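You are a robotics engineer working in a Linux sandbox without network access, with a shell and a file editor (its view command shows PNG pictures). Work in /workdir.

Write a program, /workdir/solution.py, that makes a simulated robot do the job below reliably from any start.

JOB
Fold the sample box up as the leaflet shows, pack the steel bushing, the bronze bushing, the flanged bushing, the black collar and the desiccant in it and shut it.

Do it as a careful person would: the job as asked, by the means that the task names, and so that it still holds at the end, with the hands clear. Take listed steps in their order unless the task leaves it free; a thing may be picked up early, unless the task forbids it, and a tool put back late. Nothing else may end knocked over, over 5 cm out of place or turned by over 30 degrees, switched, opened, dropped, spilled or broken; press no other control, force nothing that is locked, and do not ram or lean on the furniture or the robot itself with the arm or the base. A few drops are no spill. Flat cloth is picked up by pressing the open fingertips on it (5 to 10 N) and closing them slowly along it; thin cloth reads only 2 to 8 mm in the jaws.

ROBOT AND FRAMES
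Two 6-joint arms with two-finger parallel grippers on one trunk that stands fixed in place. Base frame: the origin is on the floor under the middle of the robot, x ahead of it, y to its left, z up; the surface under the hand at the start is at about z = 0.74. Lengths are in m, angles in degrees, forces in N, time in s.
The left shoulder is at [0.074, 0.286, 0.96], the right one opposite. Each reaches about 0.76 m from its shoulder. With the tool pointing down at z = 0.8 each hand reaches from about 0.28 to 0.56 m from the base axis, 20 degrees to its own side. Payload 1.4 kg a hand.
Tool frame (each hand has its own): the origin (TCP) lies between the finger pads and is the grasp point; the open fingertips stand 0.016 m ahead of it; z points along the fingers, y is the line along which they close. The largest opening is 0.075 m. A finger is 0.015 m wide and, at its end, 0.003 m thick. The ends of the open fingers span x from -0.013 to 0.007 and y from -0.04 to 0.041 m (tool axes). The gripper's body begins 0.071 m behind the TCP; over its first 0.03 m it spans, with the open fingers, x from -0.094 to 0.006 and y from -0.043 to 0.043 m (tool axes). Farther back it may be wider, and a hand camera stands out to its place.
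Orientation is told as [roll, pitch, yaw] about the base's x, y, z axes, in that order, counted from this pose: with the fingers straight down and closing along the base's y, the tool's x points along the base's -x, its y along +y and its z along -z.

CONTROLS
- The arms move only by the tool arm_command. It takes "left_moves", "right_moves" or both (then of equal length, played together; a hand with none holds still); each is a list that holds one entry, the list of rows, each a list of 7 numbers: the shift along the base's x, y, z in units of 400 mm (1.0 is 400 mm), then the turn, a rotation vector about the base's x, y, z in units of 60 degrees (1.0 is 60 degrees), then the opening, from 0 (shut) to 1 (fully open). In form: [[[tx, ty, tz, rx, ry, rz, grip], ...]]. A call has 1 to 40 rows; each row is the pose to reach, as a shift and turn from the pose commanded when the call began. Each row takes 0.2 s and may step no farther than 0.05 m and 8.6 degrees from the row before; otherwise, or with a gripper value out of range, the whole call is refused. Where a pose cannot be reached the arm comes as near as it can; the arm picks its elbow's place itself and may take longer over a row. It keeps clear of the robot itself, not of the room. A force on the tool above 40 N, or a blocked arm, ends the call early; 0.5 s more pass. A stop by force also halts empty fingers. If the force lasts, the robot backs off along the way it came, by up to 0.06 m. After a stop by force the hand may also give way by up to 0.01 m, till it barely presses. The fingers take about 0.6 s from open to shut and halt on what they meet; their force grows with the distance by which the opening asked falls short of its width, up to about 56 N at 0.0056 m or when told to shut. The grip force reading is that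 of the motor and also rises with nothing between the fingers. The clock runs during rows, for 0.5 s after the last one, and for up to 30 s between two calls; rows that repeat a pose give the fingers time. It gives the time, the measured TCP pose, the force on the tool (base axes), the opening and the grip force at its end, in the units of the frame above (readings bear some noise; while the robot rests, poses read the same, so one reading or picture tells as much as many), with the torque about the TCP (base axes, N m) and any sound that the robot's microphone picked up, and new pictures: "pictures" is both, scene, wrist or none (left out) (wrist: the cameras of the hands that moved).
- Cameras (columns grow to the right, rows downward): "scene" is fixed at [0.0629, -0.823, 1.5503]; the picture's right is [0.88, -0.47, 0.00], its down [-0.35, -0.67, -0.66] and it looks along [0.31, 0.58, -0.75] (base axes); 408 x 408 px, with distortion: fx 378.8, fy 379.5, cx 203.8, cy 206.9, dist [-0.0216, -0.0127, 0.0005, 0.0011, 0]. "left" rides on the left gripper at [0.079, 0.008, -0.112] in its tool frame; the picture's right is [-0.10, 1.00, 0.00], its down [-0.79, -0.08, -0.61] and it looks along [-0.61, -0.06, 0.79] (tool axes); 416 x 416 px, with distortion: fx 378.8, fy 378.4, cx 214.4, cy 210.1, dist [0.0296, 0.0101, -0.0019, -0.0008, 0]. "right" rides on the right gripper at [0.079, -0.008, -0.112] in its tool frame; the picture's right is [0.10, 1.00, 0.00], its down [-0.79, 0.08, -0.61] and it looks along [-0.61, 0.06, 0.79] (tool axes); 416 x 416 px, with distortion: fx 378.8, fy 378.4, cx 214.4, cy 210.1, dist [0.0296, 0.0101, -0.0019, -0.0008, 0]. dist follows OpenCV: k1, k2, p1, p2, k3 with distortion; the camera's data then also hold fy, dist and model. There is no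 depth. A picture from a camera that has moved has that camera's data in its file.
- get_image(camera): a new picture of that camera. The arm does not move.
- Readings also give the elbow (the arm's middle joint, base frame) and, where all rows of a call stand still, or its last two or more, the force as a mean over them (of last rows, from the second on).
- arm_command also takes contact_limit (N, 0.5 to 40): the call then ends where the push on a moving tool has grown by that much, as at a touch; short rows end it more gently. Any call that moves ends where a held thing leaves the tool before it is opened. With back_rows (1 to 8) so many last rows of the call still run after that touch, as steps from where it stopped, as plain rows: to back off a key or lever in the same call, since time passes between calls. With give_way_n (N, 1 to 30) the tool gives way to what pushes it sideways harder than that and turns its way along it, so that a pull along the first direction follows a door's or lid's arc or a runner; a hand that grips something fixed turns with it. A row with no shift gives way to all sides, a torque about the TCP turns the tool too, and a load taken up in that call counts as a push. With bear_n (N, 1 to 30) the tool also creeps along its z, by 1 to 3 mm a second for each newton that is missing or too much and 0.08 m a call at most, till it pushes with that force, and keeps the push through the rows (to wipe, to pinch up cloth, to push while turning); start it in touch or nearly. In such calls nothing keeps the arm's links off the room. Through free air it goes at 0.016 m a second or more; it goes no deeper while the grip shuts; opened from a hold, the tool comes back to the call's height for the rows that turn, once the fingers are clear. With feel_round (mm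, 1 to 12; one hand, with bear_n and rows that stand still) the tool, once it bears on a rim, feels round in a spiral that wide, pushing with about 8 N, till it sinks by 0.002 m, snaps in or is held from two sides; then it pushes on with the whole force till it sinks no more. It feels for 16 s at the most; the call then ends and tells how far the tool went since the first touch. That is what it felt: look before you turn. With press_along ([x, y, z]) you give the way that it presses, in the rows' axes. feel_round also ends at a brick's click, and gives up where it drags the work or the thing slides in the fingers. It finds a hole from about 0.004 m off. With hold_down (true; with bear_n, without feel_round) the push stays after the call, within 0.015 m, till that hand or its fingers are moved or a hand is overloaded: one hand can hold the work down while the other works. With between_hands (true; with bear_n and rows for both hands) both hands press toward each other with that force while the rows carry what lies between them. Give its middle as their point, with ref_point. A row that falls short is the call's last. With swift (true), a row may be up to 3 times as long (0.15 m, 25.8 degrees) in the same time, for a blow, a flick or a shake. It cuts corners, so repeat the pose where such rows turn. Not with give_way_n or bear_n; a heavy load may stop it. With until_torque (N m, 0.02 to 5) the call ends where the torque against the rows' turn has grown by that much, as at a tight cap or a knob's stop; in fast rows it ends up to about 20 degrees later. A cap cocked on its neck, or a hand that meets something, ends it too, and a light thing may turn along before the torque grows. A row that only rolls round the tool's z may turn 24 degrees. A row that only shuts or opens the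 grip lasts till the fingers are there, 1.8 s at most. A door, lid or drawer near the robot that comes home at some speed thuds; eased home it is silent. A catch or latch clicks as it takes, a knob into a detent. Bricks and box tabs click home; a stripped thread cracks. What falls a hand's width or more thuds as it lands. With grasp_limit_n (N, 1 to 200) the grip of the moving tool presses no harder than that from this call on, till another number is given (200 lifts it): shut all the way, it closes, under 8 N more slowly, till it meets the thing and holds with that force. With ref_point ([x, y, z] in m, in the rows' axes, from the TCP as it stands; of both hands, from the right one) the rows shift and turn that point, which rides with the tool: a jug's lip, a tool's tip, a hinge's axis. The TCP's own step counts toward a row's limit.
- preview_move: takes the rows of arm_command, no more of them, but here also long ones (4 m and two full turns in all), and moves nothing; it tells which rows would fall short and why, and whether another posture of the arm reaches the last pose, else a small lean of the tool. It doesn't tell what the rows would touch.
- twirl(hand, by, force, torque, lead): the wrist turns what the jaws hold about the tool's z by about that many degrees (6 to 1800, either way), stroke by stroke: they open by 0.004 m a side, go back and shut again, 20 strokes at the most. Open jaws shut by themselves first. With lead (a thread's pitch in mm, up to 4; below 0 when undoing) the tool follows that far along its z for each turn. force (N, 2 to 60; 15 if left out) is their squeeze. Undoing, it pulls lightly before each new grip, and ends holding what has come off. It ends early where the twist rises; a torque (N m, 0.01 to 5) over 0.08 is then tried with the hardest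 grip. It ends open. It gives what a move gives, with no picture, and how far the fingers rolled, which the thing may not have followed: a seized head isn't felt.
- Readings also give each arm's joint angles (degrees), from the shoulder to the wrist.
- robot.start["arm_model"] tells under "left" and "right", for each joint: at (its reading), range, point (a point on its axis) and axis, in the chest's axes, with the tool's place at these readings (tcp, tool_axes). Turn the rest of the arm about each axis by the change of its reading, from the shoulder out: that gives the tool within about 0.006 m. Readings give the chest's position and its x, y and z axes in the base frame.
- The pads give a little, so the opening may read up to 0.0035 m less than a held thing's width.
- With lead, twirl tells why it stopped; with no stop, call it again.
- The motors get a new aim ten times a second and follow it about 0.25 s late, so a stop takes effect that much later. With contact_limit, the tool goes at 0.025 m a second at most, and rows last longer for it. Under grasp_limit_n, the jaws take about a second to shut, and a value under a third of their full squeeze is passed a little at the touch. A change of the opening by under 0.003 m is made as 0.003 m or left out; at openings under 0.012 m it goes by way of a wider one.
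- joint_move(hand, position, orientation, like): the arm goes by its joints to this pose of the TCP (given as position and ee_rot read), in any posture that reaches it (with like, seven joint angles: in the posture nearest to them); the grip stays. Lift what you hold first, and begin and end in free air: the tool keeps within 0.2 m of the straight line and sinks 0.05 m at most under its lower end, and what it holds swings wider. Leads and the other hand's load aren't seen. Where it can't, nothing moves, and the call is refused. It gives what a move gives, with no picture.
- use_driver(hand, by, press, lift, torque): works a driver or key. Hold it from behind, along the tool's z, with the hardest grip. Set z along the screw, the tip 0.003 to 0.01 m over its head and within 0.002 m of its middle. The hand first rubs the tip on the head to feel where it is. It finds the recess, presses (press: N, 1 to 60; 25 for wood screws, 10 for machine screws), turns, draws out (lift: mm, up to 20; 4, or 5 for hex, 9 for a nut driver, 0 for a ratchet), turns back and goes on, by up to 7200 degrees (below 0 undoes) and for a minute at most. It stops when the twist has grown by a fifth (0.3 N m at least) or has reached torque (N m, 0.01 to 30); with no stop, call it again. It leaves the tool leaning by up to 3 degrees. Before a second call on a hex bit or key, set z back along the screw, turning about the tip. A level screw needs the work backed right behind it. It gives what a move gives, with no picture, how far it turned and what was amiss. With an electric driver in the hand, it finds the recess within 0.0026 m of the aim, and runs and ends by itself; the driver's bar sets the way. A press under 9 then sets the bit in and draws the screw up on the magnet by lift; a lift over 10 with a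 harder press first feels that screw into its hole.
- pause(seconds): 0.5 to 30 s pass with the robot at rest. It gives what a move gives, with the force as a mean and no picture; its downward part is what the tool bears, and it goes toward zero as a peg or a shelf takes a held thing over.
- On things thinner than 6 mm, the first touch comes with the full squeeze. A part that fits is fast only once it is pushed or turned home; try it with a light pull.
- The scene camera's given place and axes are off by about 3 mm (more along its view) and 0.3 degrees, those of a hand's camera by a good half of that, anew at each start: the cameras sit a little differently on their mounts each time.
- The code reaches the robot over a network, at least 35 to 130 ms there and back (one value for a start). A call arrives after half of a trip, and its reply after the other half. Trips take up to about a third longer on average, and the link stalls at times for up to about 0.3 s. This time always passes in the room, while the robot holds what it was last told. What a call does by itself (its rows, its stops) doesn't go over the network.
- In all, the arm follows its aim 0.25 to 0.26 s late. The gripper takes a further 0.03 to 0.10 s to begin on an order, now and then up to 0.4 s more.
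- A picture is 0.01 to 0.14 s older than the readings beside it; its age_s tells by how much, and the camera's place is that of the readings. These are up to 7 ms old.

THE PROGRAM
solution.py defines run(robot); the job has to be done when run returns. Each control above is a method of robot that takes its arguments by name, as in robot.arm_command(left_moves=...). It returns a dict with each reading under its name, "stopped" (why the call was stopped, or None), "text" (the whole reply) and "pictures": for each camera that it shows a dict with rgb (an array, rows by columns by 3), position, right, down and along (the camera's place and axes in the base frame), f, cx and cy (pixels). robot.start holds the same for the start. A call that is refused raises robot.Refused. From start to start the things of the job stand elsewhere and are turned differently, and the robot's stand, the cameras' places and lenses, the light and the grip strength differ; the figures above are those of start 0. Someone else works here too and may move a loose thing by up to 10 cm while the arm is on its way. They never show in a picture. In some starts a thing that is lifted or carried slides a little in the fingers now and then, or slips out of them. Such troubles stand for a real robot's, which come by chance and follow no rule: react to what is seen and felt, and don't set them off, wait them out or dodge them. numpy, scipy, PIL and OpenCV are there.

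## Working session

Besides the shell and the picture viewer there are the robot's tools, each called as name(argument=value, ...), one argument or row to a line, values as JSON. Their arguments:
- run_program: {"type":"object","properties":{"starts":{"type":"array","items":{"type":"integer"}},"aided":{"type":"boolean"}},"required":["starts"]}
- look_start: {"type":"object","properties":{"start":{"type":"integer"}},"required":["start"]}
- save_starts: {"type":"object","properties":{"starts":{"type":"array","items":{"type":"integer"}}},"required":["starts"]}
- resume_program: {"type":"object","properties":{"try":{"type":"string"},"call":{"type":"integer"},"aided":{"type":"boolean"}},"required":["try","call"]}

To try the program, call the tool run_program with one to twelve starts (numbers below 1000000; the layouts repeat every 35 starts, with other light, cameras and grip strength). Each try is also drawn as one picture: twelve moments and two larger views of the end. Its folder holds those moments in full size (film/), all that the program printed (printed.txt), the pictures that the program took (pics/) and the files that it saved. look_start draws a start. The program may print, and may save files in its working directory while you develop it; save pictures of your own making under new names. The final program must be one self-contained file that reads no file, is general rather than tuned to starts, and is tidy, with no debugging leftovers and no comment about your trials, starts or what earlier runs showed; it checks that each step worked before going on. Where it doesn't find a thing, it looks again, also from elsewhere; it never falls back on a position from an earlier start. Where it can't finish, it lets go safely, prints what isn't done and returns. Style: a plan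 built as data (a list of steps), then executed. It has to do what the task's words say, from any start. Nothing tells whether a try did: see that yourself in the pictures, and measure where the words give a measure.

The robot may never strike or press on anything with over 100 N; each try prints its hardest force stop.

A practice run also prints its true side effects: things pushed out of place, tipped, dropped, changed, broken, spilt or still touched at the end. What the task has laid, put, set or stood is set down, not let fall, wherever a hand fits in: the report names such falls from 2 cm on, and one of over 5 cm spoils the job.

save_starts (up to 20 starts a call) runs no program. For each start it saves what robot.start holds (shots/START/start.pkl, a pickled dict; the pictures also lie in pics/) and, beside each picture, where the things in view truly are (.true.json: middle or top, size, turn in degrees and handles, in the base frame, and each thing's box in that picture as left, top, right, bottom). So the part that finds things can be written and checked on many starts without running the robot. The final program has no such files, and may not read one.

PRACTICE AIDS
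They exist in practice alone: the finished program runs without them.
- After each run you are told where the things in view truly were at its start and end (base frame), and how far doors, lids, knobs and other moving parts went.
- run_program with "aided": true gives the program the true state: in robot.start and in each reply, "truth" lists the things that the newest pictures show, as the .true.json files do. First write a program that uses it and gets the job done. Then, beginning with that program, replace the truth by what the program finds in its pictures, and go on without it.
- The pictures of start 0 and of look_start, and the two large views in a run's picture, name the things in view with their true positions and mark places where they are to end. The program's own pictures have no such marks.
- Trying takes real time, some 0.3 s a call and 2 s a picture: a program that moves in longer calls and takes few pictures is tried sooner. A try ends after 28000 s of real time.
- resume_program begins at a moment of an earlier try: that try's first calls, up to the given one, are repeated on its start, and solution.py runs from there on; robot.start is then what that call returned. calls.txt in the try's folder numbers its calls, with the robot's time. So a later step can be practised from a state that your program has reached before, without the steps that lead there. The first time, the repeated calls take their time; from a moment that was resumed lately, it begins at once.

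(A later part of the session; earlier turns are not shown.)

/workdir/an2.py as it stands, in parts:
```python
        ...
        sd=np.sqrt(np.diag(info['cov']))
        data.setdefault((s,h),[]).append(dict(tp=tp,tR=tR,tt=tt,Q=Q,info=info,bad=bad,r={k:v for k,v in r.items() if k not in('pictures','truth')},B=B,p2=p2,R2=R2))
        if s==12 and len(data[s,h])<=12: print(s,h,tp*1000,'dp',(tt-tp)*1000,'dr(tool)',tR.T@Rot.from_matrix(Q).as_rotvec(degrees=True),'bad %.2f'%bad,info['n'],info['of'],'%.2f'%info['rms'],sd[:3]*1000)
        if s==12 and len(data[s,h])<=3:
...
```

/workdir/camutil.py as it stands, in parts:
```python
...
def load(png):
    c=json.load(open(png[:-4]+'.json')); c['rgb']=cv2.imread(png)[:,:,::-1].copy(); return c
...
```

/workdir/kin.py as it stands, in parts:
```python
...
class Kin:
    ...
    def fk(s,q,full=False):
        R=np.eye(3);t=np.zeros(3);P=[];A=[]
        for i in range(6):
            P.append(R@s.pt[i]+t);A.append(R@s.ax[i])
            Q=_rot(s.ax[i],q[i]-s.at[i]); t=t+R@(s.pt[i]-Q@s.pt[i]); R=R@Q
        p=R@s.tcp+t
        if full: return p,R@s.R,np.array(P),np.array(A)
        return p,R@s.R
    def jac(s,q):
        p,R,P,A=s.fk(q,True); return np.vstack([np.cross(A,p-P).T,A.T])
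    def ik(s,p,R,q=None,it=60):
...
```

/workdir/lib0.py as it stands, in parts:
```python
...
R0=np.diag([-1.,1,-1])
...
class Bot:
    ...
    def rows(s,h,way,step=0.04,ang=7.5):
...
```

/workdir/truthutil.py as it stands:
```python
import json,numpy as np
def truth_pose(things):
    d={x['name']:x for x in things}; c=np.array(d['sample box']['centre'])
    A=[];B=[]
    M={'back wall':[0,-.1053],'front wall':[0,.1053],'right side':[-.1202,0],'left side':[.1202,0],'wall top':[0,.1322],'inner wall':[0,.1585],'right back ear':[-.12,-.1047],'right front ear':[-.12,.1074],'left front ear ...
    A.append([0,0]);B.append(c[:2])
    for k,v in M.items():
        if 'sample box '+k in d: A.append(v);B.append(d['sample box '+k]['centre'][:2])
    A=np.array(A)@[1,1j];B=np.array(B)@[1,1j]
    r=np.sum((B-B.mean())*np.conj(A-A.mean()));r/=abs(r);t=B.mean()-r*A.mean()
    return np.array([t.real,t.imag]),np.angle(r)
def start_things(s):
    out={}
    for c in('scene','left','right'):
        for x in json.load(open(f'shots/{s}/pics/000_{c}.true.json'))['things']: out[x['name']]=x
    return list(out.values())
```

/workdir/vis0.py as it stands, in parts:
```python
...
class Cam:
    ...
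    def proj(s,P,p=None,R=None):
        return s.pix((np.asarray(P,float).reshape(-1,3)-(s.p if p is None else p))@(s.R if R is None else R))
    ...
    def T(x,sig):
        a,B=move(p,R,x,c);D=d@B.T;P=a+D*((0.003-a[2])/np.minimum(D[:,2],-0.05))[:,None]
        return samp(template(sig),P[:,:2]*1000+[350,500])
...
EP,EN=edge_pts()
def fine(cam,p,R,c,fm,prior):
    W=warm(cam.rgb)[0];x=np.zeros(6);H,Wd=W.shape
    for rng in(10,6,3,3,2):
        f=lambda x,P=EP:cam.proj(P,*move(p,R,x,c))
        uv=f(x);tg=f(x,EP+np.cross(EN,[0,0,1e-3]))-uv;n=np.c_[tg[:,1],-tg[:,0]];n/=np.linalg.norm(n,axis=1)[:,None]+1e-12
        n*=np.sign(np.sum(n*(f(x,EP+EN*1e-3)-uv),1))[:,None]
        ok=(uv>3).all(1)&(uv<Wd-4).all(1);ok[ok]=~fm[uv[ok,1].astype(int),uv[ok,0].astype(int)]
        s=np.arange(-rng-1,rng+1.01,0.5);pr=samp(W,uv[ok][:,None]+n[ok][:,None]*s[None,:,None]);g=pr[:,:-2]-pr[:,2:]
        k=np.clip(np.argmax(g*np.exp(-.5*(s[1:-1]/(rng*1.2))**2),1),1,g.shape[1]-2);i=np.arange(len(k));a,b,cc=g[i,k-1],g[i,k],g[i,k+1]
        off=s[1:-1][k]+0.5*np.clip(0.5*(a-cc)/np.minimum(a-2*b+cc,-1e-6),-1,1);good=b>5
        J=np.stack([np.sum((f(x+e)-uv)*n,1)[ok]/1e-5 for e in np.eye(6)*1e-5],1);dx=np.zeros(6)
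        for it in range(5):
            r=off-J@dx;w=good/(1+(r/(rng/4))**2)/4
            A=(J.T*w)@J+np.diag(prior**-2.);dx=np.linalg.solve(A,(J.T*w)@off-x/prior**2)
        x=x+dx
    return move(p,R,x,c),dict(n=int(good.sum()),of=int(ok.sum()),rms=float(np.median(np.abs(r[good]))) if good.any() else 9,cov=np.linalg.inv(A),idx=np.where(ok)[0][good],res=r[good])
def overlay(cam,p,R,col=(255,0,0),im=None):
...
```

View /workdir/v/a.png

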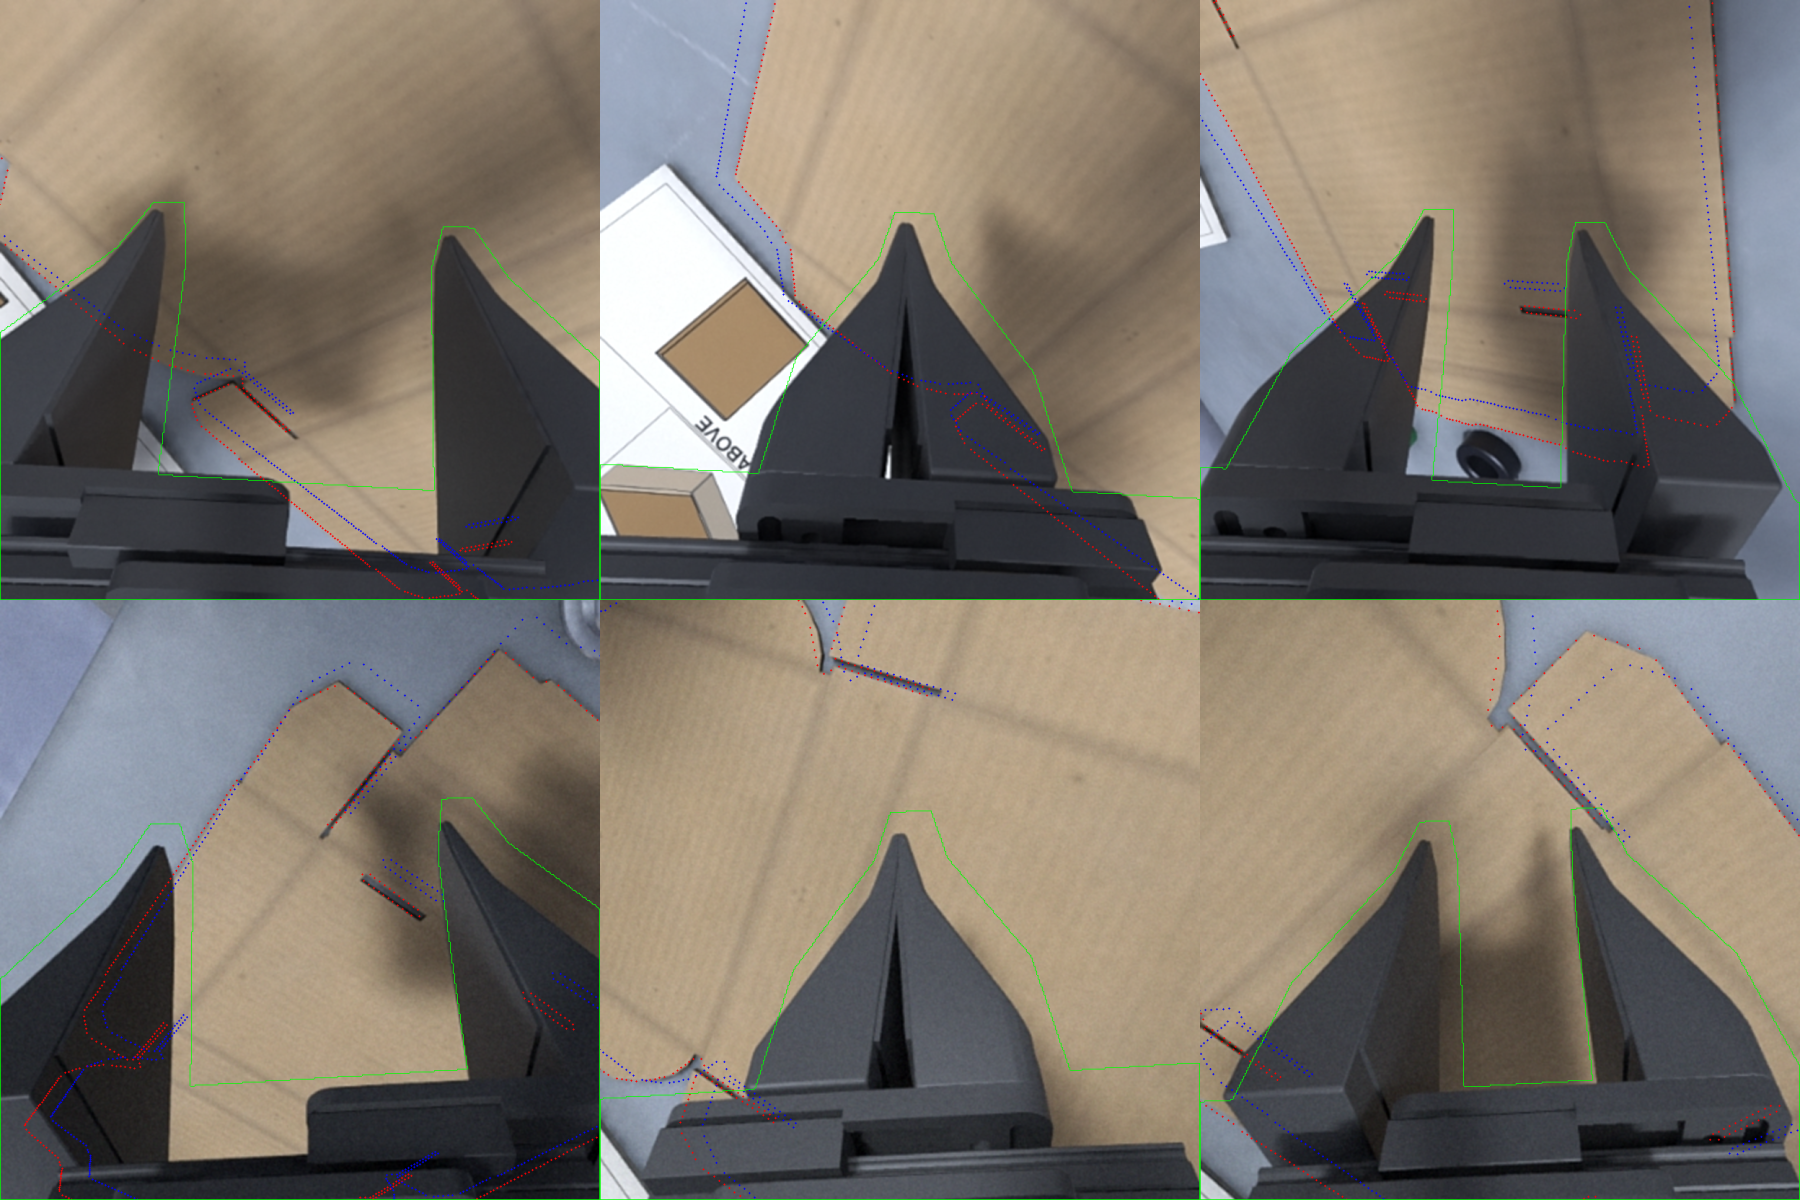

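```bash
cd /workdir; python3 - <<'E'
import re
s=open('vis0.py').read()
s=s.replace("idx=np.where(ok)[0][good],res=r[good])","idx=np.where(ok)[0][good],res=r[good],uv=(uv[ok]+n[ok]*off[:,None])[good],nrm=n[ok][good])")
s=s.replace("grow=7","grow=12")
open('vis0.py','w').write(s)
s=open('an2.py').read()
s=s.replace("B=B,p2=p2","o=o,cam=(cam.p,cam.R,cam.K,cam.D),cmd=cmd,B=B,p2=p2").replace("<=12: print","<=0: print")
open('an2.py','w').write(s)
E
python3 an2.py; cat > an3.py <<'E'
import pickle,numpy as np,sys
from kin import *; from lib0 import *; from vis0 import *
from scipy.optimize import least_squares
np.set_printoptions(precision=2)
data=pickle.load(open('v/cal.pkl','rb'))
def grav(K,q):
    p,R,P,A=K.fk(q,True)
    com=[(1,(P[1]+P[2])/2,1.3),(2,(P[2]+P[3])/2,1.0),(3,(P[3]+P[4])/2,0.45),(4,P[5],0.4),(5,p+R@[-0.04,0,-0.10],0.7)]
    return np.array([sum(A[j]@np.cross(c-P[j],[0,0,-9.81*m]) for l,c,m in com if l>=j) for j in range(6)])
def fit(key,mode,verbose=True):
    s,h=key;K=Kin(data[s],h);V=[];prev=None
    for d in data[key]:
        q,_=K.ik(d['tp'],d['tR'],np.radians(np.array(d['r'][h+'_joint angles'])[K.IDX]));d['q']=q;d['g']=grav(K,q)
        d['dir']=np.zeros(6) if prev is None else np.sign(q-prev);prev=q
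        c=Cam.__new__(Cam);c.p,c.R,c.K,c.D=d['cam'];d['c']=c
        good=np.abs(d['info']['res'])<1.0
        if good.sum()>40 and d['info']['rms']<0.6: d['good']=good;V.append(d)
    def campose(x,d):
        dq=x[:6].copy()
        if 'g' in mode: dq+=x[12:18]*d['g']
        if 'b' in mode: dq+=x[18:24]*np.tanh(d['g']/0.1)
        if 'd' in mode: dq+=x[24:30]*d['dir']
        p,R=K.fk(d['q']+np.radians(dq));c=d['c']
        mp=d['tR'].T@(c.p-d['tp'])+x[6:9]/1000;mR=Rot.from_rotvec(np.radians(x[9:12])).as_matrix()@d['tR'].T@c.R
        if 's' in mode: p=p+x[30:33]/1000
        return p+R@mp,R@mR
    sig=np.r_[[3]*6,[2]*3,[3 if 'm' in mode else .3]*3,[1]*6,[2]*6,[1]*6,[10]*3]
    def res(x):
        out=[]
        for d in V:
            p,R=campose(x,d);i=d['info'];g=d['good']
            out.append(np.sum((d['c'].proj(d['o']+EP[i['idx'][g]]@d['B'].T,p,R)-i['uv'][g])*i['nrm'][g],1)[::3])
        return np.concatenate(out+[3*x/sig])
    r=least_squares(res,np.zeros(33),loss='soft_l1',f_scale=2);x=r.x
    e=np.abs(r.fun[:-33])
    if verbose: print(key,mode,len(V),'med %.2f p90 %.2f'%(np.median(e),np.percentile(e,90)),'off',x[:6],'mount',x[6:12],*(['g',x[12:18]] if 'g' in mode else []),*(['b',x[18:24]] if 'b' in mode else []),*(['d',x[24:30]] if 'd' in mode else []),*(['s',x[30:33]] if 's' in mode else []))
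    return x,V,campose
if __name__=='__main__':
  for key in [(12,'right'),(12,'left'),(18,'right')]:
    for mode in ('','g','gb','gbd','gbsm'): fit(key,mode)
E
time python3 an3.py
```

```text
(12, 'right')  26 med 3.45 p90 7.84 off [ 0.56  0.93 -0.11  0.11  3.2   0.18] mount [-4.57  4.05 -0.05  0.55  0.03 -0.04]
(12, 'right') g 26 med 2.07 p90 5.58 off [ 0.57  4.98 -2.53  2.04  3.54  0.02] mount [-0.27  1.05 -1.9  -0.33 -0.59 -0.03] g [-0.   -0.21 -0.09  0.03 -1.77 -0.03]
(12, 'right') gb 26 med 2.18 p90 5.63 off [ 0.55  3.95 -1.85  2.03  3.5  -0.02] mount [-0.19  1.04 -1.81 -0.33 -0.6  -0.03] g [ 0.   -0.21 -0.08  0.08 -1.04 -0.01] b [ 0.    0.99 -0.68 -0.01 -0.2  -0.34]
(12, 'right') gbd 26 med 1.42 p90 3.63 off [ 0.89  1.98 -1.66  1.83  3.62  0.33] mount [-2.32  1.34  0.57 -0.16 -0.23 -0.04] g [-0.   -0.1   0.05  0.49 -0.56 -0.01] b [-0.    0.71 -0.63 -0.   -0.06 -0.34] d [-0.3  -0.13  0.09 -0.1  -0.07 -0.43]
(12, 'right') gbsm 26 med 1.70 p90 4.40 off [ 0.68  1.56 -0.06  2.2   3.67  0.53] mount [ 1.08  0.12 -2.7  -0.53 -0.6  -0.26] g [ 0.   -0.07 -0.19  0.1  -1.05  0.01] b [ 0.    0.6  -0.03  0.1   0.16  0.41] s [8.74 4.81 0.02]
(12, 'left')  26 med 2.20 p90 5.76 off [-0.68  1.5  -0.82  1.4   0.22 -0.37] mount [ 0.02  3.82 -7.31  0.67  0.84 -0.03]
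(12, 'left') g 26 med 1.81 p90 4.81 off [-0.8  -2.11  1.25  0.88 -0.11 -0.61] mount [-0.4   3.56  1.2   0.42  0.76 -0.03] g [-0.    0.18 -0.22  2.05  2.23 -0.08]
(12, 'left') gb 26 med 1.76 p90 4.76 off [-0.78 -1.66  0.91  0.85 -0.1  -0.63] mount [-0.17  3.49  1.4   0.42  0.65 -0.03] g [-0.    0.19 -0.21  2.42  0.76 -0.02] b [ 0.   -0.63  0.38 -0.24  0.43 -1.25]
(12, 'left') gbd 26 med 1.16 p90 2.99 off [-0.8  -0.35 -0.12  1.51 -0.1  -0.52] mount [ 0.53  3.8  -1.61  0.41  0.53 -0.04] g [-0.    0.09 -0.08  1.2   0.08 -0.03] b [-0.   -0.16 -0.05 -0.01  0.26 -1.67] d [-0.24  0.02  0.07 -0.24 -0.33 -0.4 ]
(12, 'left') gbsm 26 med 1.30 p90 3.64 off [ 0.39 -1.4   1.47  0.57 -0.42 -0.34] mount [ 2.64  0.34  1.69 -0.07 -0.21 -0.86] g [0.   0.09 0.04 1.42 2.63 0.01] b [ 0.   -0.55  0.57 -0.13  0.2   0.63] s [14.31  2.27  2.78]
(18, 'right')  28 med 1.62 p90 4.58 off [-1.01  0.65  0.19  0.14 -0.77  3.03] mount [-1.41  1.61 -3.62  0.14  0.5  -0.04]
(18, 'right') g 28 med 1.31 p90 3.77 off [-1.08  0.16 -0.36  0.92 -0.91  2.93] mount [-1.39  0.72  0.23 -0.07  0.25 -0.01] g [-0.    0.03  0.01  0.95 -0.19 -0.13]
(18, 'right') gb 28 med 1.15 p90 3.94 off [-1.08  0.02 -0.22  1.02 -0.91  2.91] mount [-1.25  0.76  0.23 -0.06  0.3  -0.02] g [-0.    0.03 -0.02  0.84 -0.41 -0.03] b [-0.    0.01 -0.1   0.11  0.1  -2.98]
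(18, 'right') gbd 28 med 0.92 p90 2.49 off [-1.11  0.11 -0.45  1.13 -1.04  2.91] mount [-0.05  1.   -0.99 -0.04  0.24 -0.04] g [-0.    0.03  0.03  0.85 -0.11 -0.03] b [ 0.    0.05 -0.2  -0.06  0.08 -1.97] d [-0.26 -0.06 -0.07 -0.22 -0.05 -0.1 ]
(18, 'right') gbsm 28 med 0.84 p90 2.37 off [-0.34 -1.45  1.11  1.12 -1.13  4.13] mount [-0.19  0.49 -0.84  0.09  0.01 -0.43] g [-0.    0.11 -0.04  0.33 -0.02  0.02] b [ 0.   -0.57  0.45  0.15  0.1   1.04] s [10.18 -2.23 -2.5 ]
real	0m31.863s
user	0m49.728s
sys	0m0.092s
```

```bash
cd /workdir
cat > an4.py <<'E'
import pickle,numpy as np
from kin import *; from lib0 import *
np.set_printoptions(precision=2)
data=pickle.load(open('v/cal.pkl','rb'))
for key in data:
    if not isinstance(key,tuple): continue
    s,h=key;K=Kin(data[s],h);E=[];T=[];Q=[]
    for d in data[key]:
        q,_=K.ik(d['tp'],d['tR'],np.radians(np.array(d['r'][h+'_joint angles'])[K.IDX]));qc,_=K.ik(d['cmd'][0],d['cmd'][1],q)
        T.append(K.jac(q).T@np.r_[d['r'][h+'_contact_force'],d['r'][h+'_wrist_torque']]);E.append(q-qc)
    E=np.array(E);T=np.array(T)
    f=[np.polyfit(E[:,j],T[:,j],1) for j in range(6)]
    print(key,'kp',np.array(f)[:,0],'bias',np.array(f)[:,1],'res',np.array([np.std(T[:,j]-np.polyval(f[j],E[:,j])) for j in range(6)]))
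E
python3 an4.py
```

```text
(12, 'right') kp [ 18.02 -15.95  95.49 -38.17   5.7    0.04] bias [ 0.14  0.16 -0.31  0.12 -0.05 -0.02] res [0.51 0.65 0.61 1.22 0.22 0.19]
(12, 'left') kp [ 41.06 -16.31  92.82 -51.53  -1.58   6.23] bias [ 0.11  0.24 -0.08  0.57 -0.   -0.03] res [0.55 0.64 0.61 0.96 0.17 0.2 ]
(18, 'right') kp [ 42.32 -17.34  99.24 -44.8   -5.09   1.97] bias [-0.03  0.21  0.01  0.38  0.09 -0.06] res [0.39 0.39 0.58 0.95 0.17 0.14]
(18, 'left') kp [  9.58 -18.01  90.51 -64.74   3.32   7.53] bias [-0.05  0.33  0.07  0.61  0.04  0.01] res [0.63 0.62 0.8  0.91 0.23 0.17]
(13, 'right') kp [ 29.94 -12.43  81.13 -47.83  -3.03   3.26] bias [ 0.13  0.12 -0.03  0.15 -0.04 -0.03] res [0.52 0.57 0.74 1.11 0.19 0.18]
(13, 'left') kp [  6.07 -23.73  77.38 -33.52   4.09   5.31] bias [-0.11  0.43 -0.17  0.29  0.05 -0.01] res [0.6  0.57 1.28 1.48 0.24 0.19]
```

```bash
cd /workdir; cat > an4.py <<'E'
import pickle,numpy as np
from kin import *; from lib0 import *
np.set_printoptions(precision=2)
data=pickle.load(open('v/cal.pkl','rb'))
S=[]
for key in data:
    if not isinstance(key,tuple): continue
    s,h=key;K=Kin(data[s],h)
    for d in data[key]:
        q,_=K.ik(d['tp'],d['tR'],np.radians(np.array(d['r'][h+'_joint angles'])[K.IDX]));qc,_=K.ik(d['cmd'][0],d['cmd'][1],q)
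        S.append((K.jac(q),q-qc,np.r_[d['r'][h+'_contact_force'],d['r'][h+'_wrist_torque']]))
def tr(name,f,sl):
    A=np.vstack([f(J)[sl]*E for J,E,W in S]);b=np.concatenate([W[sl] for J,E,W in S]);k=np.linalg.lstsq(A,b,rcond=None)[0]
    print(name,sl,k,'res %.3f of %.3f'%(np.std(b-A@k),b.std()))
for sl in(slice(0,3),slice(3,6)):
    tr('full',lambda J:np.linalg.inv(J.T),sl)
    for lam in(1e-3,1e-2,3e-2): tr('damp%g'%lam,lambda J:np.linalg.solve(J@J.T+lam*np.eye(6),J),sl)
tr('3dof',lambda J:np.linalg.pinv(J[:3].T),slice(0,3))
E
python3 an4.py
```

```text
full slice(0, 3, None) [30.98 40.48  4.4   5.25  1.54  0.78] res 1.614 of 3.802
damp0.001 slice(0, 3, None) [31.83 42.28 14.23  5.88  2.71  0.94] res 1.302 of 3.802
damp0.01 slice(0, 3, None) [36.35 48.13 53.43  7.42  3.7   0.9 ] res 1.521 of 3.802
damp0.03 slice(0, 3, None) [ 43.34  57.34 113.21   9.7    0.72  -0.15] res 1.841 of 3.802
full slice(3, 6, None) [-1.93  0.38 -0.53  1.66  3.56  2.29] res 0.030 of 0.059
damp0.001 slice(3, 6, None) [-2.    0.48 -0.58  1.81  3.57  2.34] res 0.030 of 0.059
damp0.01 slice(3, 6, None) [-2.5   0.59 -0.74  2.45  3.65  2.64] res 0.029 of 0.059
damp0.03 slice(3, 6, None) [-2.8   0.55 -1.07  3.32  3.75  3.07] res 0.029 of 0.059
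3dof slice(0, 3, None) [ 25.97  17.62 135.21   2.    -9.85  64.51] res 2.070 of 3.802
```

```bash
cd /workdir; cat > motion.py <<'E'
import numpy as np, cv2, pickle, time
from scipy.spatial.transform import Rotation as Rot
np.set_printoptions(precision=1,suppress=True,linewidth=200)
DOWN=np.diag([-1.,1,-1]); TIP=np.array([0,0,0.016]); X,Y,Z=np.eye(3)
LAG=np.radians([0.3,1.4,0.9,1.0,0.9,0.85]); KP=np.array([80,80,80,10,10,10.]); PLAY=np.radians([0.27,0.06,0,0.2,0.15,0.3])
def turn(axis,deg):
    a=np.asarray(axis,float); return Rot.from_rotvec(a/np.linalg.norm(a)*np.radians(deg)).as_matrix()
def rpy2R(r): return Rot.from_euler('xyz',r,degrees=True).as_matrix()@DOWN
def R2rpy(R): return Rot.from_matrix(R@DOWN).as_euler('xyz',degrees=True)
def _rot(a,t):
    K=np.array([[0,-a[2],a[1]],[a[2],0,-a[0]],[-a[1],a[0],0]]); return np.eye(3)+np.sin(t)*K+(1-np.cos(t))*K@K
class Arm:
    IDX=[0,1,3,4,5,6]
    def __init__(s,start,h):
        m=start['arm_model'][h]; c=np.array(start['chest position']); s.h=h
        s.at=np.radians(np.array(m['at'])[s.IDX]); s.rng=np.radians(np.array(m['range'])[s.IDX])
        s.pt=np.array(m['point'])[s.IDX]+c; s.ax=np.array(m['axis'])[s.IDX]; s.ax/=np.linalg.norm(s.ax,axis=1)[:,None]
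        s.tcp=np.array(m['tcp'])+c; s.R=Rot.from_matrix(np.array(m['tool_axes']).T).as_matrix()
        s.q=s.at.copy(); s.side=np.zeros(6); s.off=np.zeros(6); s.read(start); s.aim=s.q.copy(); s.grip=s.w/0.075; s.goal=None; s.force=np.zeros(3)
    def fk(s,q,full=False):
        R=np.eye(3);t=np.zeros(3);P=[];A=[]
        for i in range(6):
            P.append(R@s.pt[i]+t);A.append(R@s.ax[i])
            Q=_rot(s.ax[i],q[i]-s.at[i]); t=t+R@(s.pt[i]-Q@s.pt[i]); R=R@Q
        p=R@s.tcp+t
        return (p,R@s.R,np.array(P),np.array(A)) if full else (p,R@s.R)
    def ik(s,p,R,q,it=40):
        for _ in range(it):
            a,B,P,A=s.fk(q,True)
            e=np.r_[p-a,0.2*Rot.from_matrix(R@B.T).as_rotvec()]
            if np.linalg.norm(e)<1e-5:break
            J=np.vstack([np.cross(A,a-P).T,0.2*A.T])
            d=np.linalg.solve(J.T@J+1e-5*np.eye(6),J.T@e)
            q=np.clip(q+d*min(1,0.4/np.abs(d).max()),s.rng[:,0],s.rng[:,1])
        return q,np.linalg.norm(e)
    def read(s,r):
        q=s.ik(np.array(r[s.h+'_position']),rpy2R(r[s.h+'_ee_rot']),np.radians(np.array(r[s.h+'_joint angles'])[s.IDX]))[0]
        s.side=np.clip(s.side+(q-s.q)/np.radians(0.3),-1,1); s.q=q; s.w=r[s.h+'_grip_width']; s.F=np.array(r[s.h+'_contact_force'])
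    def bias(s,q):
        p,R,P,A=s.fk(q,True); b=s.off.copy()
        b[3]+=np.radians(1.0)*A[3]@(np.cross(p+R@[-0.04,0,-0.10]-P[3],-6.9*Z)+np.cross(P[5]-P[3],-3.9*Z)+np.cross(P[4]-P[3],-2.2*Z))
        return b
    def pose(s):
        p,R=s.fk(s.q+s.bias(s.q)-PLAY*s.side); return p+R@TIP,R
    def plan(s,way,step,ang):
        p,R=s.goal if s.goal else s.pose(); g,F=s.grip,s.force; q=s.q+s.bias(s.q); q=s.ik(p-R@TIP,R,q)[0]; qr=q-s.bias(q); side=s.side.copy(); out=[]
        for w in way:
            p1=np.array(w.get('p',p),float);R1=w.get('R',R);g1=w.get('g',g);F1=np.array(w.get('F',F),float)
            d=Rot.from_matrix(R1@R.T).as_rotvec()
            n=int(max(w.get('n',1),np.ceil(np.linalg.norm(p1-p)/w.get('step',step)),np.ceil(np.degrees(np.linalg.norm(d))/ang)))
            for k in range(1,n+1):
                Rk=Rot.from_rotvec(d*k/n).as_matrix()@R; pk=p+(p1-p)*k/n
                q,e=s.ik(pk-Rk@TIP,Rk,q)
                if e>2e-3: print('UNREACHABLE',s.h,pk,e*1000)
                qn=q-s.bias(q); side=np.clip(side+(qn-qr)/np.radians(0.1),-1,1); qr=qn
                _,_,P,A=s.fk(q,True); tau=np.cross(A,pk-P)@(F+(F1-F)*k/n)
                out.append((np.clip(qr+(LAG+PLAY)*side+tau/KP,s.rng[:,0]+.01,s.rng[:,1]-.01),g+(g1-g)*k/n if w.get('ramp') else g1))
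            p,R,g,F=p1,R1,g1,F1
        s.goal=(p,R);s.force=F;s.want=qr
        return out
class Bot:
    def __init__(s,robot):
        s.r=robot; s.last=robot.start; s.arm={h:Arm(robot.start,h) for h in('left','right')}; s.verbose=True
    def take(s,r):
        s.last=r
        for a in s.arm.values(): a.read(r)
        if r['stopped']: print('STOPPED',r['stopped'])
        for k in r:
            if 'reach' in k or 'short' in k or 'sound' in k or 'heard' in k: print('!!',k,r[k])
    def jump(s,h,p,R):
        a=s.arm[h]; s.take(s.r.joint_move(hand=h,position=list(map(float,p)),orientation=list(map(float,R2rpy(R)))))
        a.aim=a.ik(np.array(p),R,a.q)[0]; a.goal=None; a.force=np.zeros(3)
    def send(s,plans,pictures=None,**kw):
        for h,v in plans.items():
            a=s.arm[h];out=[];q0=a.aim
            for q,g in v:
                (p0,R0),(p1,R1)=a.fk(q0),a.fk(q); n=int(max(np.linalg.norm(p1-p0)/0.045,np.degrees(Rot.from_matrix(R1@R0.T).magnitude())/8))+1
                out+=[(q0+(q-q0)*k/n,g) for k in range(1,n+1)];q0=q
            plans[h]=out
        n=max(map(len,plans.values()))
        for i in range(0,n,40):
            args=dict(kw)
            for h,v in plans.items():
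                a=s.arm[h];p0,R0=a.fk(a.aim);rows=[]
                for q,g in (v+[v[-1]]*n)[i:min(n,i+40)]:
                    p,R=a.fk(q);rows.append([*map(float,(p-p0)/0.4),*map(float,Rot.from_matrix(R@R0.T).as_rotvec(degrees=True)/60),float(np.clip(g,0,1))])
                a.aim,a.grip=q,g;args[h+'_moves']=[rows]
            if pictures and i+40>=n: args['pictures']=pictures
            s.take(s.r.arm_command(**args))
    def go(s,step=0.03,ang=6,pictures=None,tag='',settle=0,kw={},**ways):
        s.send({h:s.arm[h].plan(w,step,ang) for h,w in ways.items()},None if settle else pictures,**kw)
        for k in range(settle):
            pl={}
            for h in ways:
                a=s.arm[h];e=a.want+PLAY*a.side-a.q;push=a.aim-a.q;move=np.abs(e)>np.radians(0.12)
                pl[h]=[(np.where(move,np.where(push*e>0,a.aim+e,a.q+e+LAG*np.sign(e)),a.q+0.5*push),a.grip)]
            s.send(pl,pictures if k==settle-1 else None)
        if s.verbose:
            for h in ways:
                a=s.arm[h];p,R=a.pose();print(tag,h[0],'t%.0f'%s.last['time_s'],'err',(p-a.goal[0])*1000,'r',Rot.from_matrix(R@a.goal[1].T).as_rotvec(degrees=True),'F',a.F,'w%.1f'%(a.w*1000),angles(s.last))
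        return s.last
def truth_pose(things):
    d={x['name']:x for x in things}; c=np.array(d['sample box']['centre'])
    M={'back wall':[0,-.0816],'front wall':[0,.0816],'right side':[-.0965,0],'left side':[.0965,0]}
    A=[[0,0]];B=[c[:2]]
    for k,v in M.items():
        if 'sample box '+k in d: A.append(v);B.append(d['sample box '+k]['pivot'][:2])
    A=np.array(A)@[1,1j];B=np.array(B)@[1,1j]
    r=np.sum((B-B.mean())*np.conj(A-A.mean()));r/=abs(r)
    if len(A)<3: r=np.exp(1j*np.radians(d['sample box']['yaw']-180))
    t=B.mean()-r*A.mean()
    return np.array([t.real,t.imag,0.74]),turn(Z,np.degrees(np.angle(r)))
def angles(r):
    t=r.get('truth') or []
    b=[x for x in t if x['name']=='sample box']
    return ('|%d %d %d y%d t%d|'%(*np.round(np.array(b[0]['centre'])*1000),b[0]['yaw']%360-180,b[0]['tilt']) if b else '')+' '+' '.join(''.join(w[0] for w in x['name'].split()[2:])+'=%g'%x['now'] for x in t if 'now' in x and abs(x['now'])>0.4)
E
cat > an5.py <<'E'
from an3 import *
import motion
for s in (12,18,13):
  for h in('left','right'):
    A=motion.Arm(data[s],h);x,V,_=fit((s,h),'',False)
    def res(x):
        out=[];A.off=np.radians(x[:6])
        for d in V:
            p,R=A.fk(d['q']+A.bias(d['q'])-motion.PLAY*d['dir']);c=d['c'];i=d['info'];g=d['good']
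            p,R=p+R@(d['tR'].T@(c.p-d['tp'])+x[6:9]/1000),R@Rot.from_rotvec(np.radians(x[9:12])).as_matrix()@d['tR'].T@c.R
            out.append(np.sum((c.proj(d['o']+EP[i['idx'][g]]@d['B'].T,p,R)-i['uv'][g])*i['nrm'][g],1)[::3])
        return np.concatenate(out+[3*x/np.r_[[3]*6,[2]*3,[.3]*3]])
    r=least_squares(res,np.zeros(12),loss='soft_l1',f_scale=2);print((s,h),':',r.x[:6].round(2).tolist(),', #',r.x[6:].round(1),np.median(np.abs(r.fun)).round(2))
E
python3 an5.py | tee v/cal.txt
```

```text
(12, 'left') : [-0.85, 1.38, -1.34, 1.77, -0.36, -0.48] , # [ 0.9  4.9 -4.4  0.6  0.2 -0. ] 1.51
(12, 'right') : [0.73, 0.64, -0.98, 1.36, 3.39, 0.41] , # [-3.1  4.   3.3  0.3 -0.1 -0. ] 2.16
(18, 'left') : [0.1, 0.59, -1.28, 1.05, 0.35, 1.37] , # [ 4.6  0.1  1.8  0.1 -1.6 -0. ] 2.09
(18, 'right') : [-1.06, 0.85, -1.47, 2.03, -0.98, 2.88] , # [ 0.5 -0.9 -0.1 -0.5  0.1  0. ] 1.32
(13, 'left') : [-0.15, 0.98, -1.25, 0.85, -0.46, -5.51] , # [ 0.1  2.  -1.5  0.3 -0.2 -0. ] 1.45
(13, 'right') : [1.12, 0.62, -1.5, 1.87, 3.44, -2.77] , # [-1.5  1.3  4.3  0.  -0.  -0.1] 1.3
```

```bash
cd /workdir
cat > pre.py <<'E'
CAL={18:{'left':[0.1,0.59,-1.28,1.05,0.35,1.37],'right':[-1.06,0.85,-1.47,2.03,-0.98,2.88]},12:{'left':[-0.85,1.38,-1.34,1.77,-0.36,-0.48],'right':[0.73,0.64,-0.98,1.36,3.39,0.41]}}
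def setup(robot,s):
    b=Bot(robot)
    for h,a in b.arm.items():
        a.off=np.radians(CAL[s][h]); p,R=a.fk(a.q); b.jump(h,p+[0,0,0.005],R)
    return b
def frame(b):
    o,B=truth_pose(b.last['truth']); return (lambda x,y,z:o+B@np.array([x,y,z])/1000),B
E
cat > exp1.py <<'E'
def run(robot):
    b=setup(robot,18); W,B=frame(b)
    RL=turn(Z,-40)@rpy2R([0,-35,0]); RR=B@turn(Y,-25)@rpy2R([0,0,90])
    b.go(left=[dict(p=W(50,60,120),R=RL,g=0),dict(p=W(50,60,15))],right=[dict(p=W(-160,-50,120),R=RR,g=0),dict(p=W(-160,-50,15))],settle=2,pictures='scene')
    b.go(left=[dict(p=W(50,60,3),n=3),dict(F=[0,0,-8],n=3)],right=[dict(p=W(-160,-50,0),n=3),dict(F=[0,0,-2],n=2)],tag='down'); W,B=frame(b)
    b.go(right=[dict(p=W(-143,-50,0),n=4),dict(F=B@[3,0,-1],n=3)],pictures='both',tag='edge')
    for a0,a1 in((0,15),(15,30),(30,50),(50,70),(70,90)):
        b.go(right=[dict(p=W(-96.5-46*np.cos(a),-50,46*np.sin(a)),F=B@[2.5*np.cos(a)+np.sin(a),0,np.cos(a)-2*np.sin(a)]) for a in np.radians(np.linspace(a0,a1,5)[1:])],pictures='both',tag=a1)
    for x in(-90,-80,-70,-60):
        b.go(right=[dict(p=W(-150,-50,25),F=[0,0,0])],step=0.01,pictures='scene',tag='rel')
        b.go(right=[dict(p=W(x,-50,25),F=B@[1.5,0,0])],step=0.01,pictures='scene',tag=x)
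    b.go(right=[dict(p=W(-150,-50,25),F=[0,0,0])],step=0.01,pictures='scene',tag='rel')
    r=robot.pause(seconds=20);print(angles(r))
E
cat motion.py pre.py exp1.py > solution.py
```

```text
(no output)
```

run_program(
  starts=[18],
  aided=true,
)

```text
start 18: the program ran to its end; ended at 59 s after 22 calls; force stops 0; side effects: ship box is still touched; picture: runs/009_start18/film.png
truly, at the start (base frame, m): sample box middle [0.44, -0.05, 0.741], turned 172.0 degrees; steel bushing middle [0.452, 0.182, 0.75], turned -140.0 degrees; sample box inside top [0.439, -0.052, 0.743], turned 172.0 degrees; bronze bushing middle [0.378, 0.263, 0.75], turned -98.0 degrees; flanged bushing middle [0.555, 0.176, 0.75], turned 108.0 degrees; black collar middle [0.534, 0.37, 0.748], turned 83.0 degrees; desiccant middle [0.618, 0.286, 0.75], turned -32.0 degrees; sample box right side middle [0.321, -0.034, 0.741], turned to 0.0 degrees (shut 90.0, open 0.0); sample box right front ear middle [0.336, 0.073, 0.741], turned to -0.0 degrees (shut 90.0, open 0.0); sample box right back ear middle [0.306, -0.137, 0.741], turned to 0.0 degrees (shut 90.0, open 0.0); sample box inner wall middle [0.461, 0.107, 0.741], turned to 0.0 degrees (shut 90.0, open 0.0); sample box front wall middle [0.454, 0.054, 0.741], turned to -0.0 degrees (shut 90.0, open 0.0); sample box wall top middle [0.458, 0.081, 0.741], turned to -0.0 degrees (shut 90.0, open 0.0); sample box back wall middle [0.425, -0.154, 0.741], turned to -0.0 degrees (shut 90.0, open 0.0); sample box right lid wing middle [0.302, -0.241, 0.741], turned to 0.0 degrees (shut 90.0, open 0.0); sample box lid middle [0.411, -0.253, 0.741], turned to 0.0 degrees (shut 90.0, open 0.0)
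truly, at the end (base frame, m): sample box middle [0.44, -0.05, 0.741], turned 172.0 degrees; steel bushing middle [0.452, 0.182, 0.75], turned -140.0 degrees; sample box inside top [0.44, -0.052, 0.743], turned 172.0 degrees; bronze bushing middle [0.378, 0.263, 0.75], turned -98.0 degrees; flanged bushing middle [0.555, 0.176, 0.75], turned 108.0 degrees; black collar middle [0.534, 0.37, 0.748], turned 83.0 degrees; desiccant middle [0.618, 0.286, 0.75], turned -32.0 degrees; sample box front wall middle [0.455, 0.054, 0.741], turned to 0.0 degrees (shut 90.0, open 0.0); sample box right back ear middle [0.307, -0.137, 0.742], turned to -0.0 degrees (shut 90.0, open 0.0); sample box wall top middle [0.459, 0.08, 0.742], turned to -0.0 degrees (shut 90.0, open 0.0); sample box right side middle [0.321, -0.034, 0.742], turned to 0.0 degrees (shut 90.0, open 0.0); sample box left front ear middle [0.574, 0.039, 0.742], turned to 0.0 degrees (shut 90.0, open 0.0); sample box left side middle [0.559, -0.067, 0.741], turned to 0.0 degrees (shut 90.0, open 0.0); sample box inner wall middle [0.462, 0.107, 0.742], turned to -0.0 degrees (shut 90.0, open 0.0); sample box right lid wing middle [0.302, -0.241, 0.742], turned to -0.0 degrees (shut 90.0, open 0.0); sample box right front ear middle [0.336, 0.073, 0.741], turned to 0.0 degrees (shut 90.0, open 0.0)
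truly, parts that move: sample box right side turns from 90 (shut) to 0 (open) degrees: 0 at the start, 0 to 0 on the way, 0 at the end; sample box right front ear turns from 90 (shut) to 0 (open) degrees: -0 at the start, -0 to -0 on the way, 0 at the end; sample box right back ear turns from 90 (shut) to 0 (open) degrees: 0 at the start, 0 to 0 on the way, -0 at the end; sample box inner wall turns from 90 (shut) to 0 (open) degrees: 0 at the start, 0 to 0 on the way, -0 at the end; sample box front wall turns from 90 (shut) to 0 (open) degrees: -0 at the start, -0 to -0 on the way, 0 at the end; sample box wall top turns from 90 (shut) to 0 (open) degrees: -0 at the start, -0 to -0 on the way, -0 at the end; sample box back wall turns from 90 (shut) to 0 (open) degrees: -0 at the start, -0 to -0 on the way, 0 at the end; sample box right lid wing turns from 90 (shut) to 0 (open) degrees: 0 at the start, 0 to 0 on the way, -0 at the end
 l t8 err [ 0.8 -2.2  0.1] r [-0.  -0.1 -0.2] F [ 0.2 -0.3 -2.8] w0.0 |440 -50 741 y-8 t0| 
 r t8 err [1.3 3.6 1.5] r [ 0.7 -0.3  0.2] F [ 0.8  1.5 -3.5] w0.0 |440 -50 741 y-8 t0| 
down l t10 err [-3.3  0.1 -0.7] r [0.1 0.4 0. ] F [-0.8  1.3 13.5] w0.0 |440 -50 741 y-8 t0| 
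down r t10 err [-3.2 -4.3  1.8] r [-0.7  0.5 -0.3] F [-1.7 -0.4 10.2] w0.0 |440 -50 741 y-8 t0| 
edge r t12 err [-17.5  -0.9   2.2] r [-1.4  3.3  1.6] F [-13.2  -0.2  14.5] w0.0 |440 -50 741 y-8 t0| 
15 r t13 err [7.8 3.1 3.4] r [ 0.6 -1.   0.5] F [ 0.6  0.  -4.6] w0.0 |440 -50 741 y-8 t0| 
30 r t14 err [9.7 3.6 5. ] r [ 0.3 -2.2  0.3] F [-0.4  0.6 -2.7] w0.0 |440 -50 741 y-8 t0| 
50 r t16 err [8.1 1.9 3.7] r [ 0.3 -1.7  0.2] F [-0.8  1.  -3.4] w0.0 |440 -50 741 y-8 t0| 
70 r t17 err [4.2 1.5 1.6] r [ 0.2 -0.9  0.3] F [-0.9 -0.1 -2.7] w0.0 |440 -50 741 y-8 t0| 
90 r t18 err [-1.1  0.2 -4.9] r [-0.4  0.4  0.4] F [-2.7 -3.   1.1] w0.0 |440 -50 741 y-8 t0| 
rel r t20 err [-2.2 -4.3 -4.4] r [-0.9  0.5  0.1] F [ 0.4 -0.7  2.4] w0.0 |440 -50 741 y-8 t0| 
-90 r t22 err [6.9 1.8 2.8] r [ 0.4 -1.4  0.1] F [-2.  -3.   1.2] w0.0 |440 -50 741 y-8 t0| 
rel r t24 err [-1.2 -3.5 -0.2] r [-0.4  0.2 -0.2] F [ 1.9  3.  -3.2] w0.0 |440 -50 741 y-8 t0| 
-80 r t26 err [6.5 2.  2. ] r [ 0.3 -1.3 -0.1] F [-1.9 -1.9  1.8] w0.0 |440 -50 741 y-8 t0| 
rel r t29 err [-1.2 -3.5 -0.1] r [-0.6  0.1  0. ] F [ 1.6  2.3 -2.2] w0.0 |440 -50 741 y-8 t0| 
-70 r t31 err [6.  1.2 1.1] r [ 0.  -1.2 -0. ] F [-2.6 -2.8  2.5] w0.0 |440 -50 741 y-8 t0| 
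rel r t33 err [-1.5 -3.2 -0.8] r [-0.5  0.4  0.1] F [ 1.4  2.9 -1.9] w0.0 |440 -50 741 y-8 t0| 
-60 r t36 err [ 4.1 -1.1  1.2] r [-0.3 -1.   0.2] F [-3.1 -2.8  1.9] w0.0 |440 -50 741 y-8 t0| 
rel r t38 err [-0.9 -2.6 -0.8] r [-0.3 -0.   0. ] F [ 2.6  2.8 -2.8] w0.0 |440 -50 741 y-8 t0| 
|440 -50 741 y-8 t0|
```

```bash
cd /workdir; cat > exp1.py <<'E'
def run(robot):
    b=setup(robot,18); W,B=frame(b)
    b.go(left=[dict(p=[0.3,0.35,0.92])])
    R0=B@rpy2R([0,0,90]); y=-20; L=47.3
    def pose(d,th,w=None,N=8):
        a=np.radians(th); f1=np.array([-96.5+d,y,3]); f2=np.array([-96.5-L*np.cos(a),y,L*np.sin(a)])
        v=f1-f2; D=np.linalg.norm(v); w=D if w is None else w
        return dict(p=W(*(f1-v/D*w/2)),R=B@turn(Y,np.degrees(np.arctan2(-v[2],v[0])))@rpy2R([0,0,90]),g=w/75,F=[0,0,-N],ramp=1)
    w0=pose(18,0,74,0)
    b.go(right=[dict(w0,p=w0['p']+0.1*Z),dict(w0,p=w0['p']+0.015*Z)],settle=2,pictures='both')
    b.go(right=[dict(w0,n=3),dict(F=[0,0,-8],n=3)],tag='down',pictures='wrist')
    b.go(right=[dict(g=62/75,ramp=1,n=4)],tag='close',pictures='wrist'); W,B=frame(b)
    for a0,a1,d0,d1 in((0,15,15,12),(15,30,12,10),(30,45,10,8)):
        b.go(right=[pose(d,a) for a,d in np.linspace((a0,d0),(a1,d1),6)[1:]],pictures='both',tag=a1)
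    b.go(right=[dict(g=1,n=3)],pictures='both',tag='open')
    b.go(right=[dict(p=W(-130,y,80),R=R0,F=[0,0,0])],pictures='both',tag='up')
    r=robot.pause(seconds=20);print(angles(r))
E
cat motion.py pre.py exp1.py > solution.py
```

```text
(no output)
```

run_program(
  starts=[18],
  aided=true,
)

```text
start 18: the program ran to its end; ended at 41 s after 14 calls; force stops 0; side effects: none; picture: runs/010_start18/film.png
truly, at the start (base frame, m): sample box middle [0.44, -0.05, 0.741], turned 172.0 degrees; steel bushing middle [0.452, 0.182, 0.75], turned -140.0 degrees; sample box inside top [0.439, -0.052, 0.743], turned 172.0 degrees; bronze bushing middle [0.378, 0.263, 0.75], turned -98.0 degrees; flanged bushing middle [0.555, 0.176, 0.75], turned 108.0 degrees; black collar middle [0.534, 0.37, 0.748], turned 83.0 degrees; desiccant middle [0.618, 0.286, 0.75], turned -32.0 degrees; sample box right side middle [0.321, -0.034, 0.741], turned to 0.0 degrees (shut 90.0, open 0.0); sample box right front ear middle [0.336, 0.073, 0.741], turned to -0.0 degrees (shut 90.0, open 0.0); sample box right back ear middle [0.306, -0.137, 0.741], turned to 0.0 degrees (shut 90.0, open 0.0); sample box inner wall middle [0.461, 0.107, 0.741], turned to 0.0 degrees (shut 90.0, open 0.0); sample box front wall middle [0.454, 0.054, 0.741], turned to -0.0 degrees (shut 90.0, open 0.0); sample box wall top middle [0.458, 0.081, 0.741], turned to -0.0 degrees (shut 90.0, open 0.0); sample box back wall middle [0.425, -0.154, 0.741], turned to -0.0 degrees (shut 90.0, open 0.0); sample box right lid wing middle [0.302, -0.241, 0.741], turned to 0.0 degrees (shut 90.0, open 0.0); sample box lid middle [0.411, -0.253, 0.741], turned to 0.0 degrees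 (shut 90.0, open 0.0)
truly, at the end (base frame, m): sample box middle [0.434, -0.049, 0.741], turned 172.0 degrees; steel bushing middle [0.452, 0.182, 0.75], turned -140.0 degrees; sample box inside top [0.433, -0.05, 0.743], turned 172.0 degrees; bronze bushing middle [0.378, 0.263, 0.75], turned -98.0 degrees; flanged bushing middle [0.555, 0.176, 0.75], turned 108.0 degrees; black collar middle [0.534, 0.37, 0.748], turned 83.0 degrees; desiccant middle [0.618, 0.286, 0.75], turned -32.0 degrees; sample box right side middle [0.314, -0.032, 0.742], turned to 1.2 degrees (shut 90.0, open 0.0); sample box right back ear middle [0.301, -0.136, 0.742], turned to 0.1 degrees (shut 90.0, open 0.0); sample box right front ear middle [0.329, 0.074, 0.742], turned to -0.0 degrees (shut 90.0, open 0.0); sample box back wall middle [0.419, -0.153, 0.742], turned to 0.1 degrees (shut 90.0, open 0.0); sample box right lid wing middle [0.296, -0.24, 0.742], turned to 0.0 degrees (shut 90.0, open 0.0); sample box front wall middle [0.448, 0.056, 0.742], turned to -0.0 degrees (shut 90.0, open 0.0); sample box wall top middle [0.451, 0.082, 0.742], turned to -0.0 degrees (shut 90.0, open 0.0); sample box lid middle [0.406, -0.252, 0.742], turned to -0.1 degrees (shut 90.0, open 0.0); sample box inner wall middle [0.455, 0.108, 0.742], turned to -0.0 degrees (shut 90.0, open 0.0)
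truly, parts that move: sample box right side turns from 90 (shut) to 0 (open) degrees: 0 at the start, 0 to 1.2 on the way, 1.2 at the end; sample box right front ear turns from 90 (shut) to 0 (open) degrees: -0 at the start, -0 to -0 on the way, -0 at the end; sample box right back ear turns from 90 (shut) to 0 (open) degrees: 0 at the start, 0 to 0.1 on the way, 0.1 at the end; sample box inner wall turns from 90 (shut) to 0 (open) degrees: 0 at the start, 0 to 0 on the way, -0 at the end; sample box front wall turns from 90 (shut) to 0 (open) degrees: -0 at the start, -0 to -0 on the way, -0 at the end; sample box wall top turns from 90 (shut) to 0 (open) degrees: -0 at the start, -0 to -0 on the way, -0 at the end; sample box back wall turns from 90 (shut) to 0 (open) degrees: -0 at the start, -0 to 0.1 on the way, 0.1 at the end; sample box right lid wing turns from 90 (shut) to 0 (open) degrees: 0 at the start, 0 to 0 on the way, 0 at the end
 l t3 err [-1.6 -0.9  1.4] r [0.1 0.2 1. ] F [2.5 0.2 0.9] w74.9 |440 -50 741 y-8 t0| 
 r t9 err [ 0.8  1.6 -0. ] r [ 0.4 -0.3 -0.1] F [ 2.1  2.7 -1.3] w74.9 |440 -50 741 y-8 t0| 
down r t11 err [-5.1 -0.5  0.3] r [-0.1  0.9 -0.3] F [ 0.6  0.8 15.3] w74.9 |440 -50 741 y-8 t0| 
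close r t12 err [-4.5 -0.4  0.2] r [-0.   0.7 -0.4] F [-0.5 -0.2 14.2] w62.8 |435 -49 741 y-8 t0| 
15 r t14 err [ 0.2  0.5 -0.5] r [-0.3 -0.6  0. ] F [-4.9 -1.2  9.5] w59.7 |435 -49 741 y-8 t0| rs=1.2
30 r t15 err [ 2.1 -0.4 -0.6] r [-0.4 -0.9  0.3] F [-3.5 -3.2  9.4] w56.6 |434 -49 741 y-8 t0| rs=1.2
45 r t17 err [ 3.6 -1.3 -1.1] r [-0.4 -1.1  0.3] F [-5.7 -2.5  8.6] w53.0 |434 -49 741 y-8 t0| rs=1.2
open r t18 err [-3.5 -0.3  6.1] r [ 0.1  1.3 -0.3] F [-2.4 -0.6 11.7] w74.5 |434 -49 741 y-8 t0| rs=1.2
up r t20 err [-0.5  0.7 -0. ] r [0.2 0.4 0.1] F [3.7 3.9 0. ] w74.9 |434 -49 741 y-8 t0| rs=1.2
|434 -49 741 y-8 t0| rs=1.2
```

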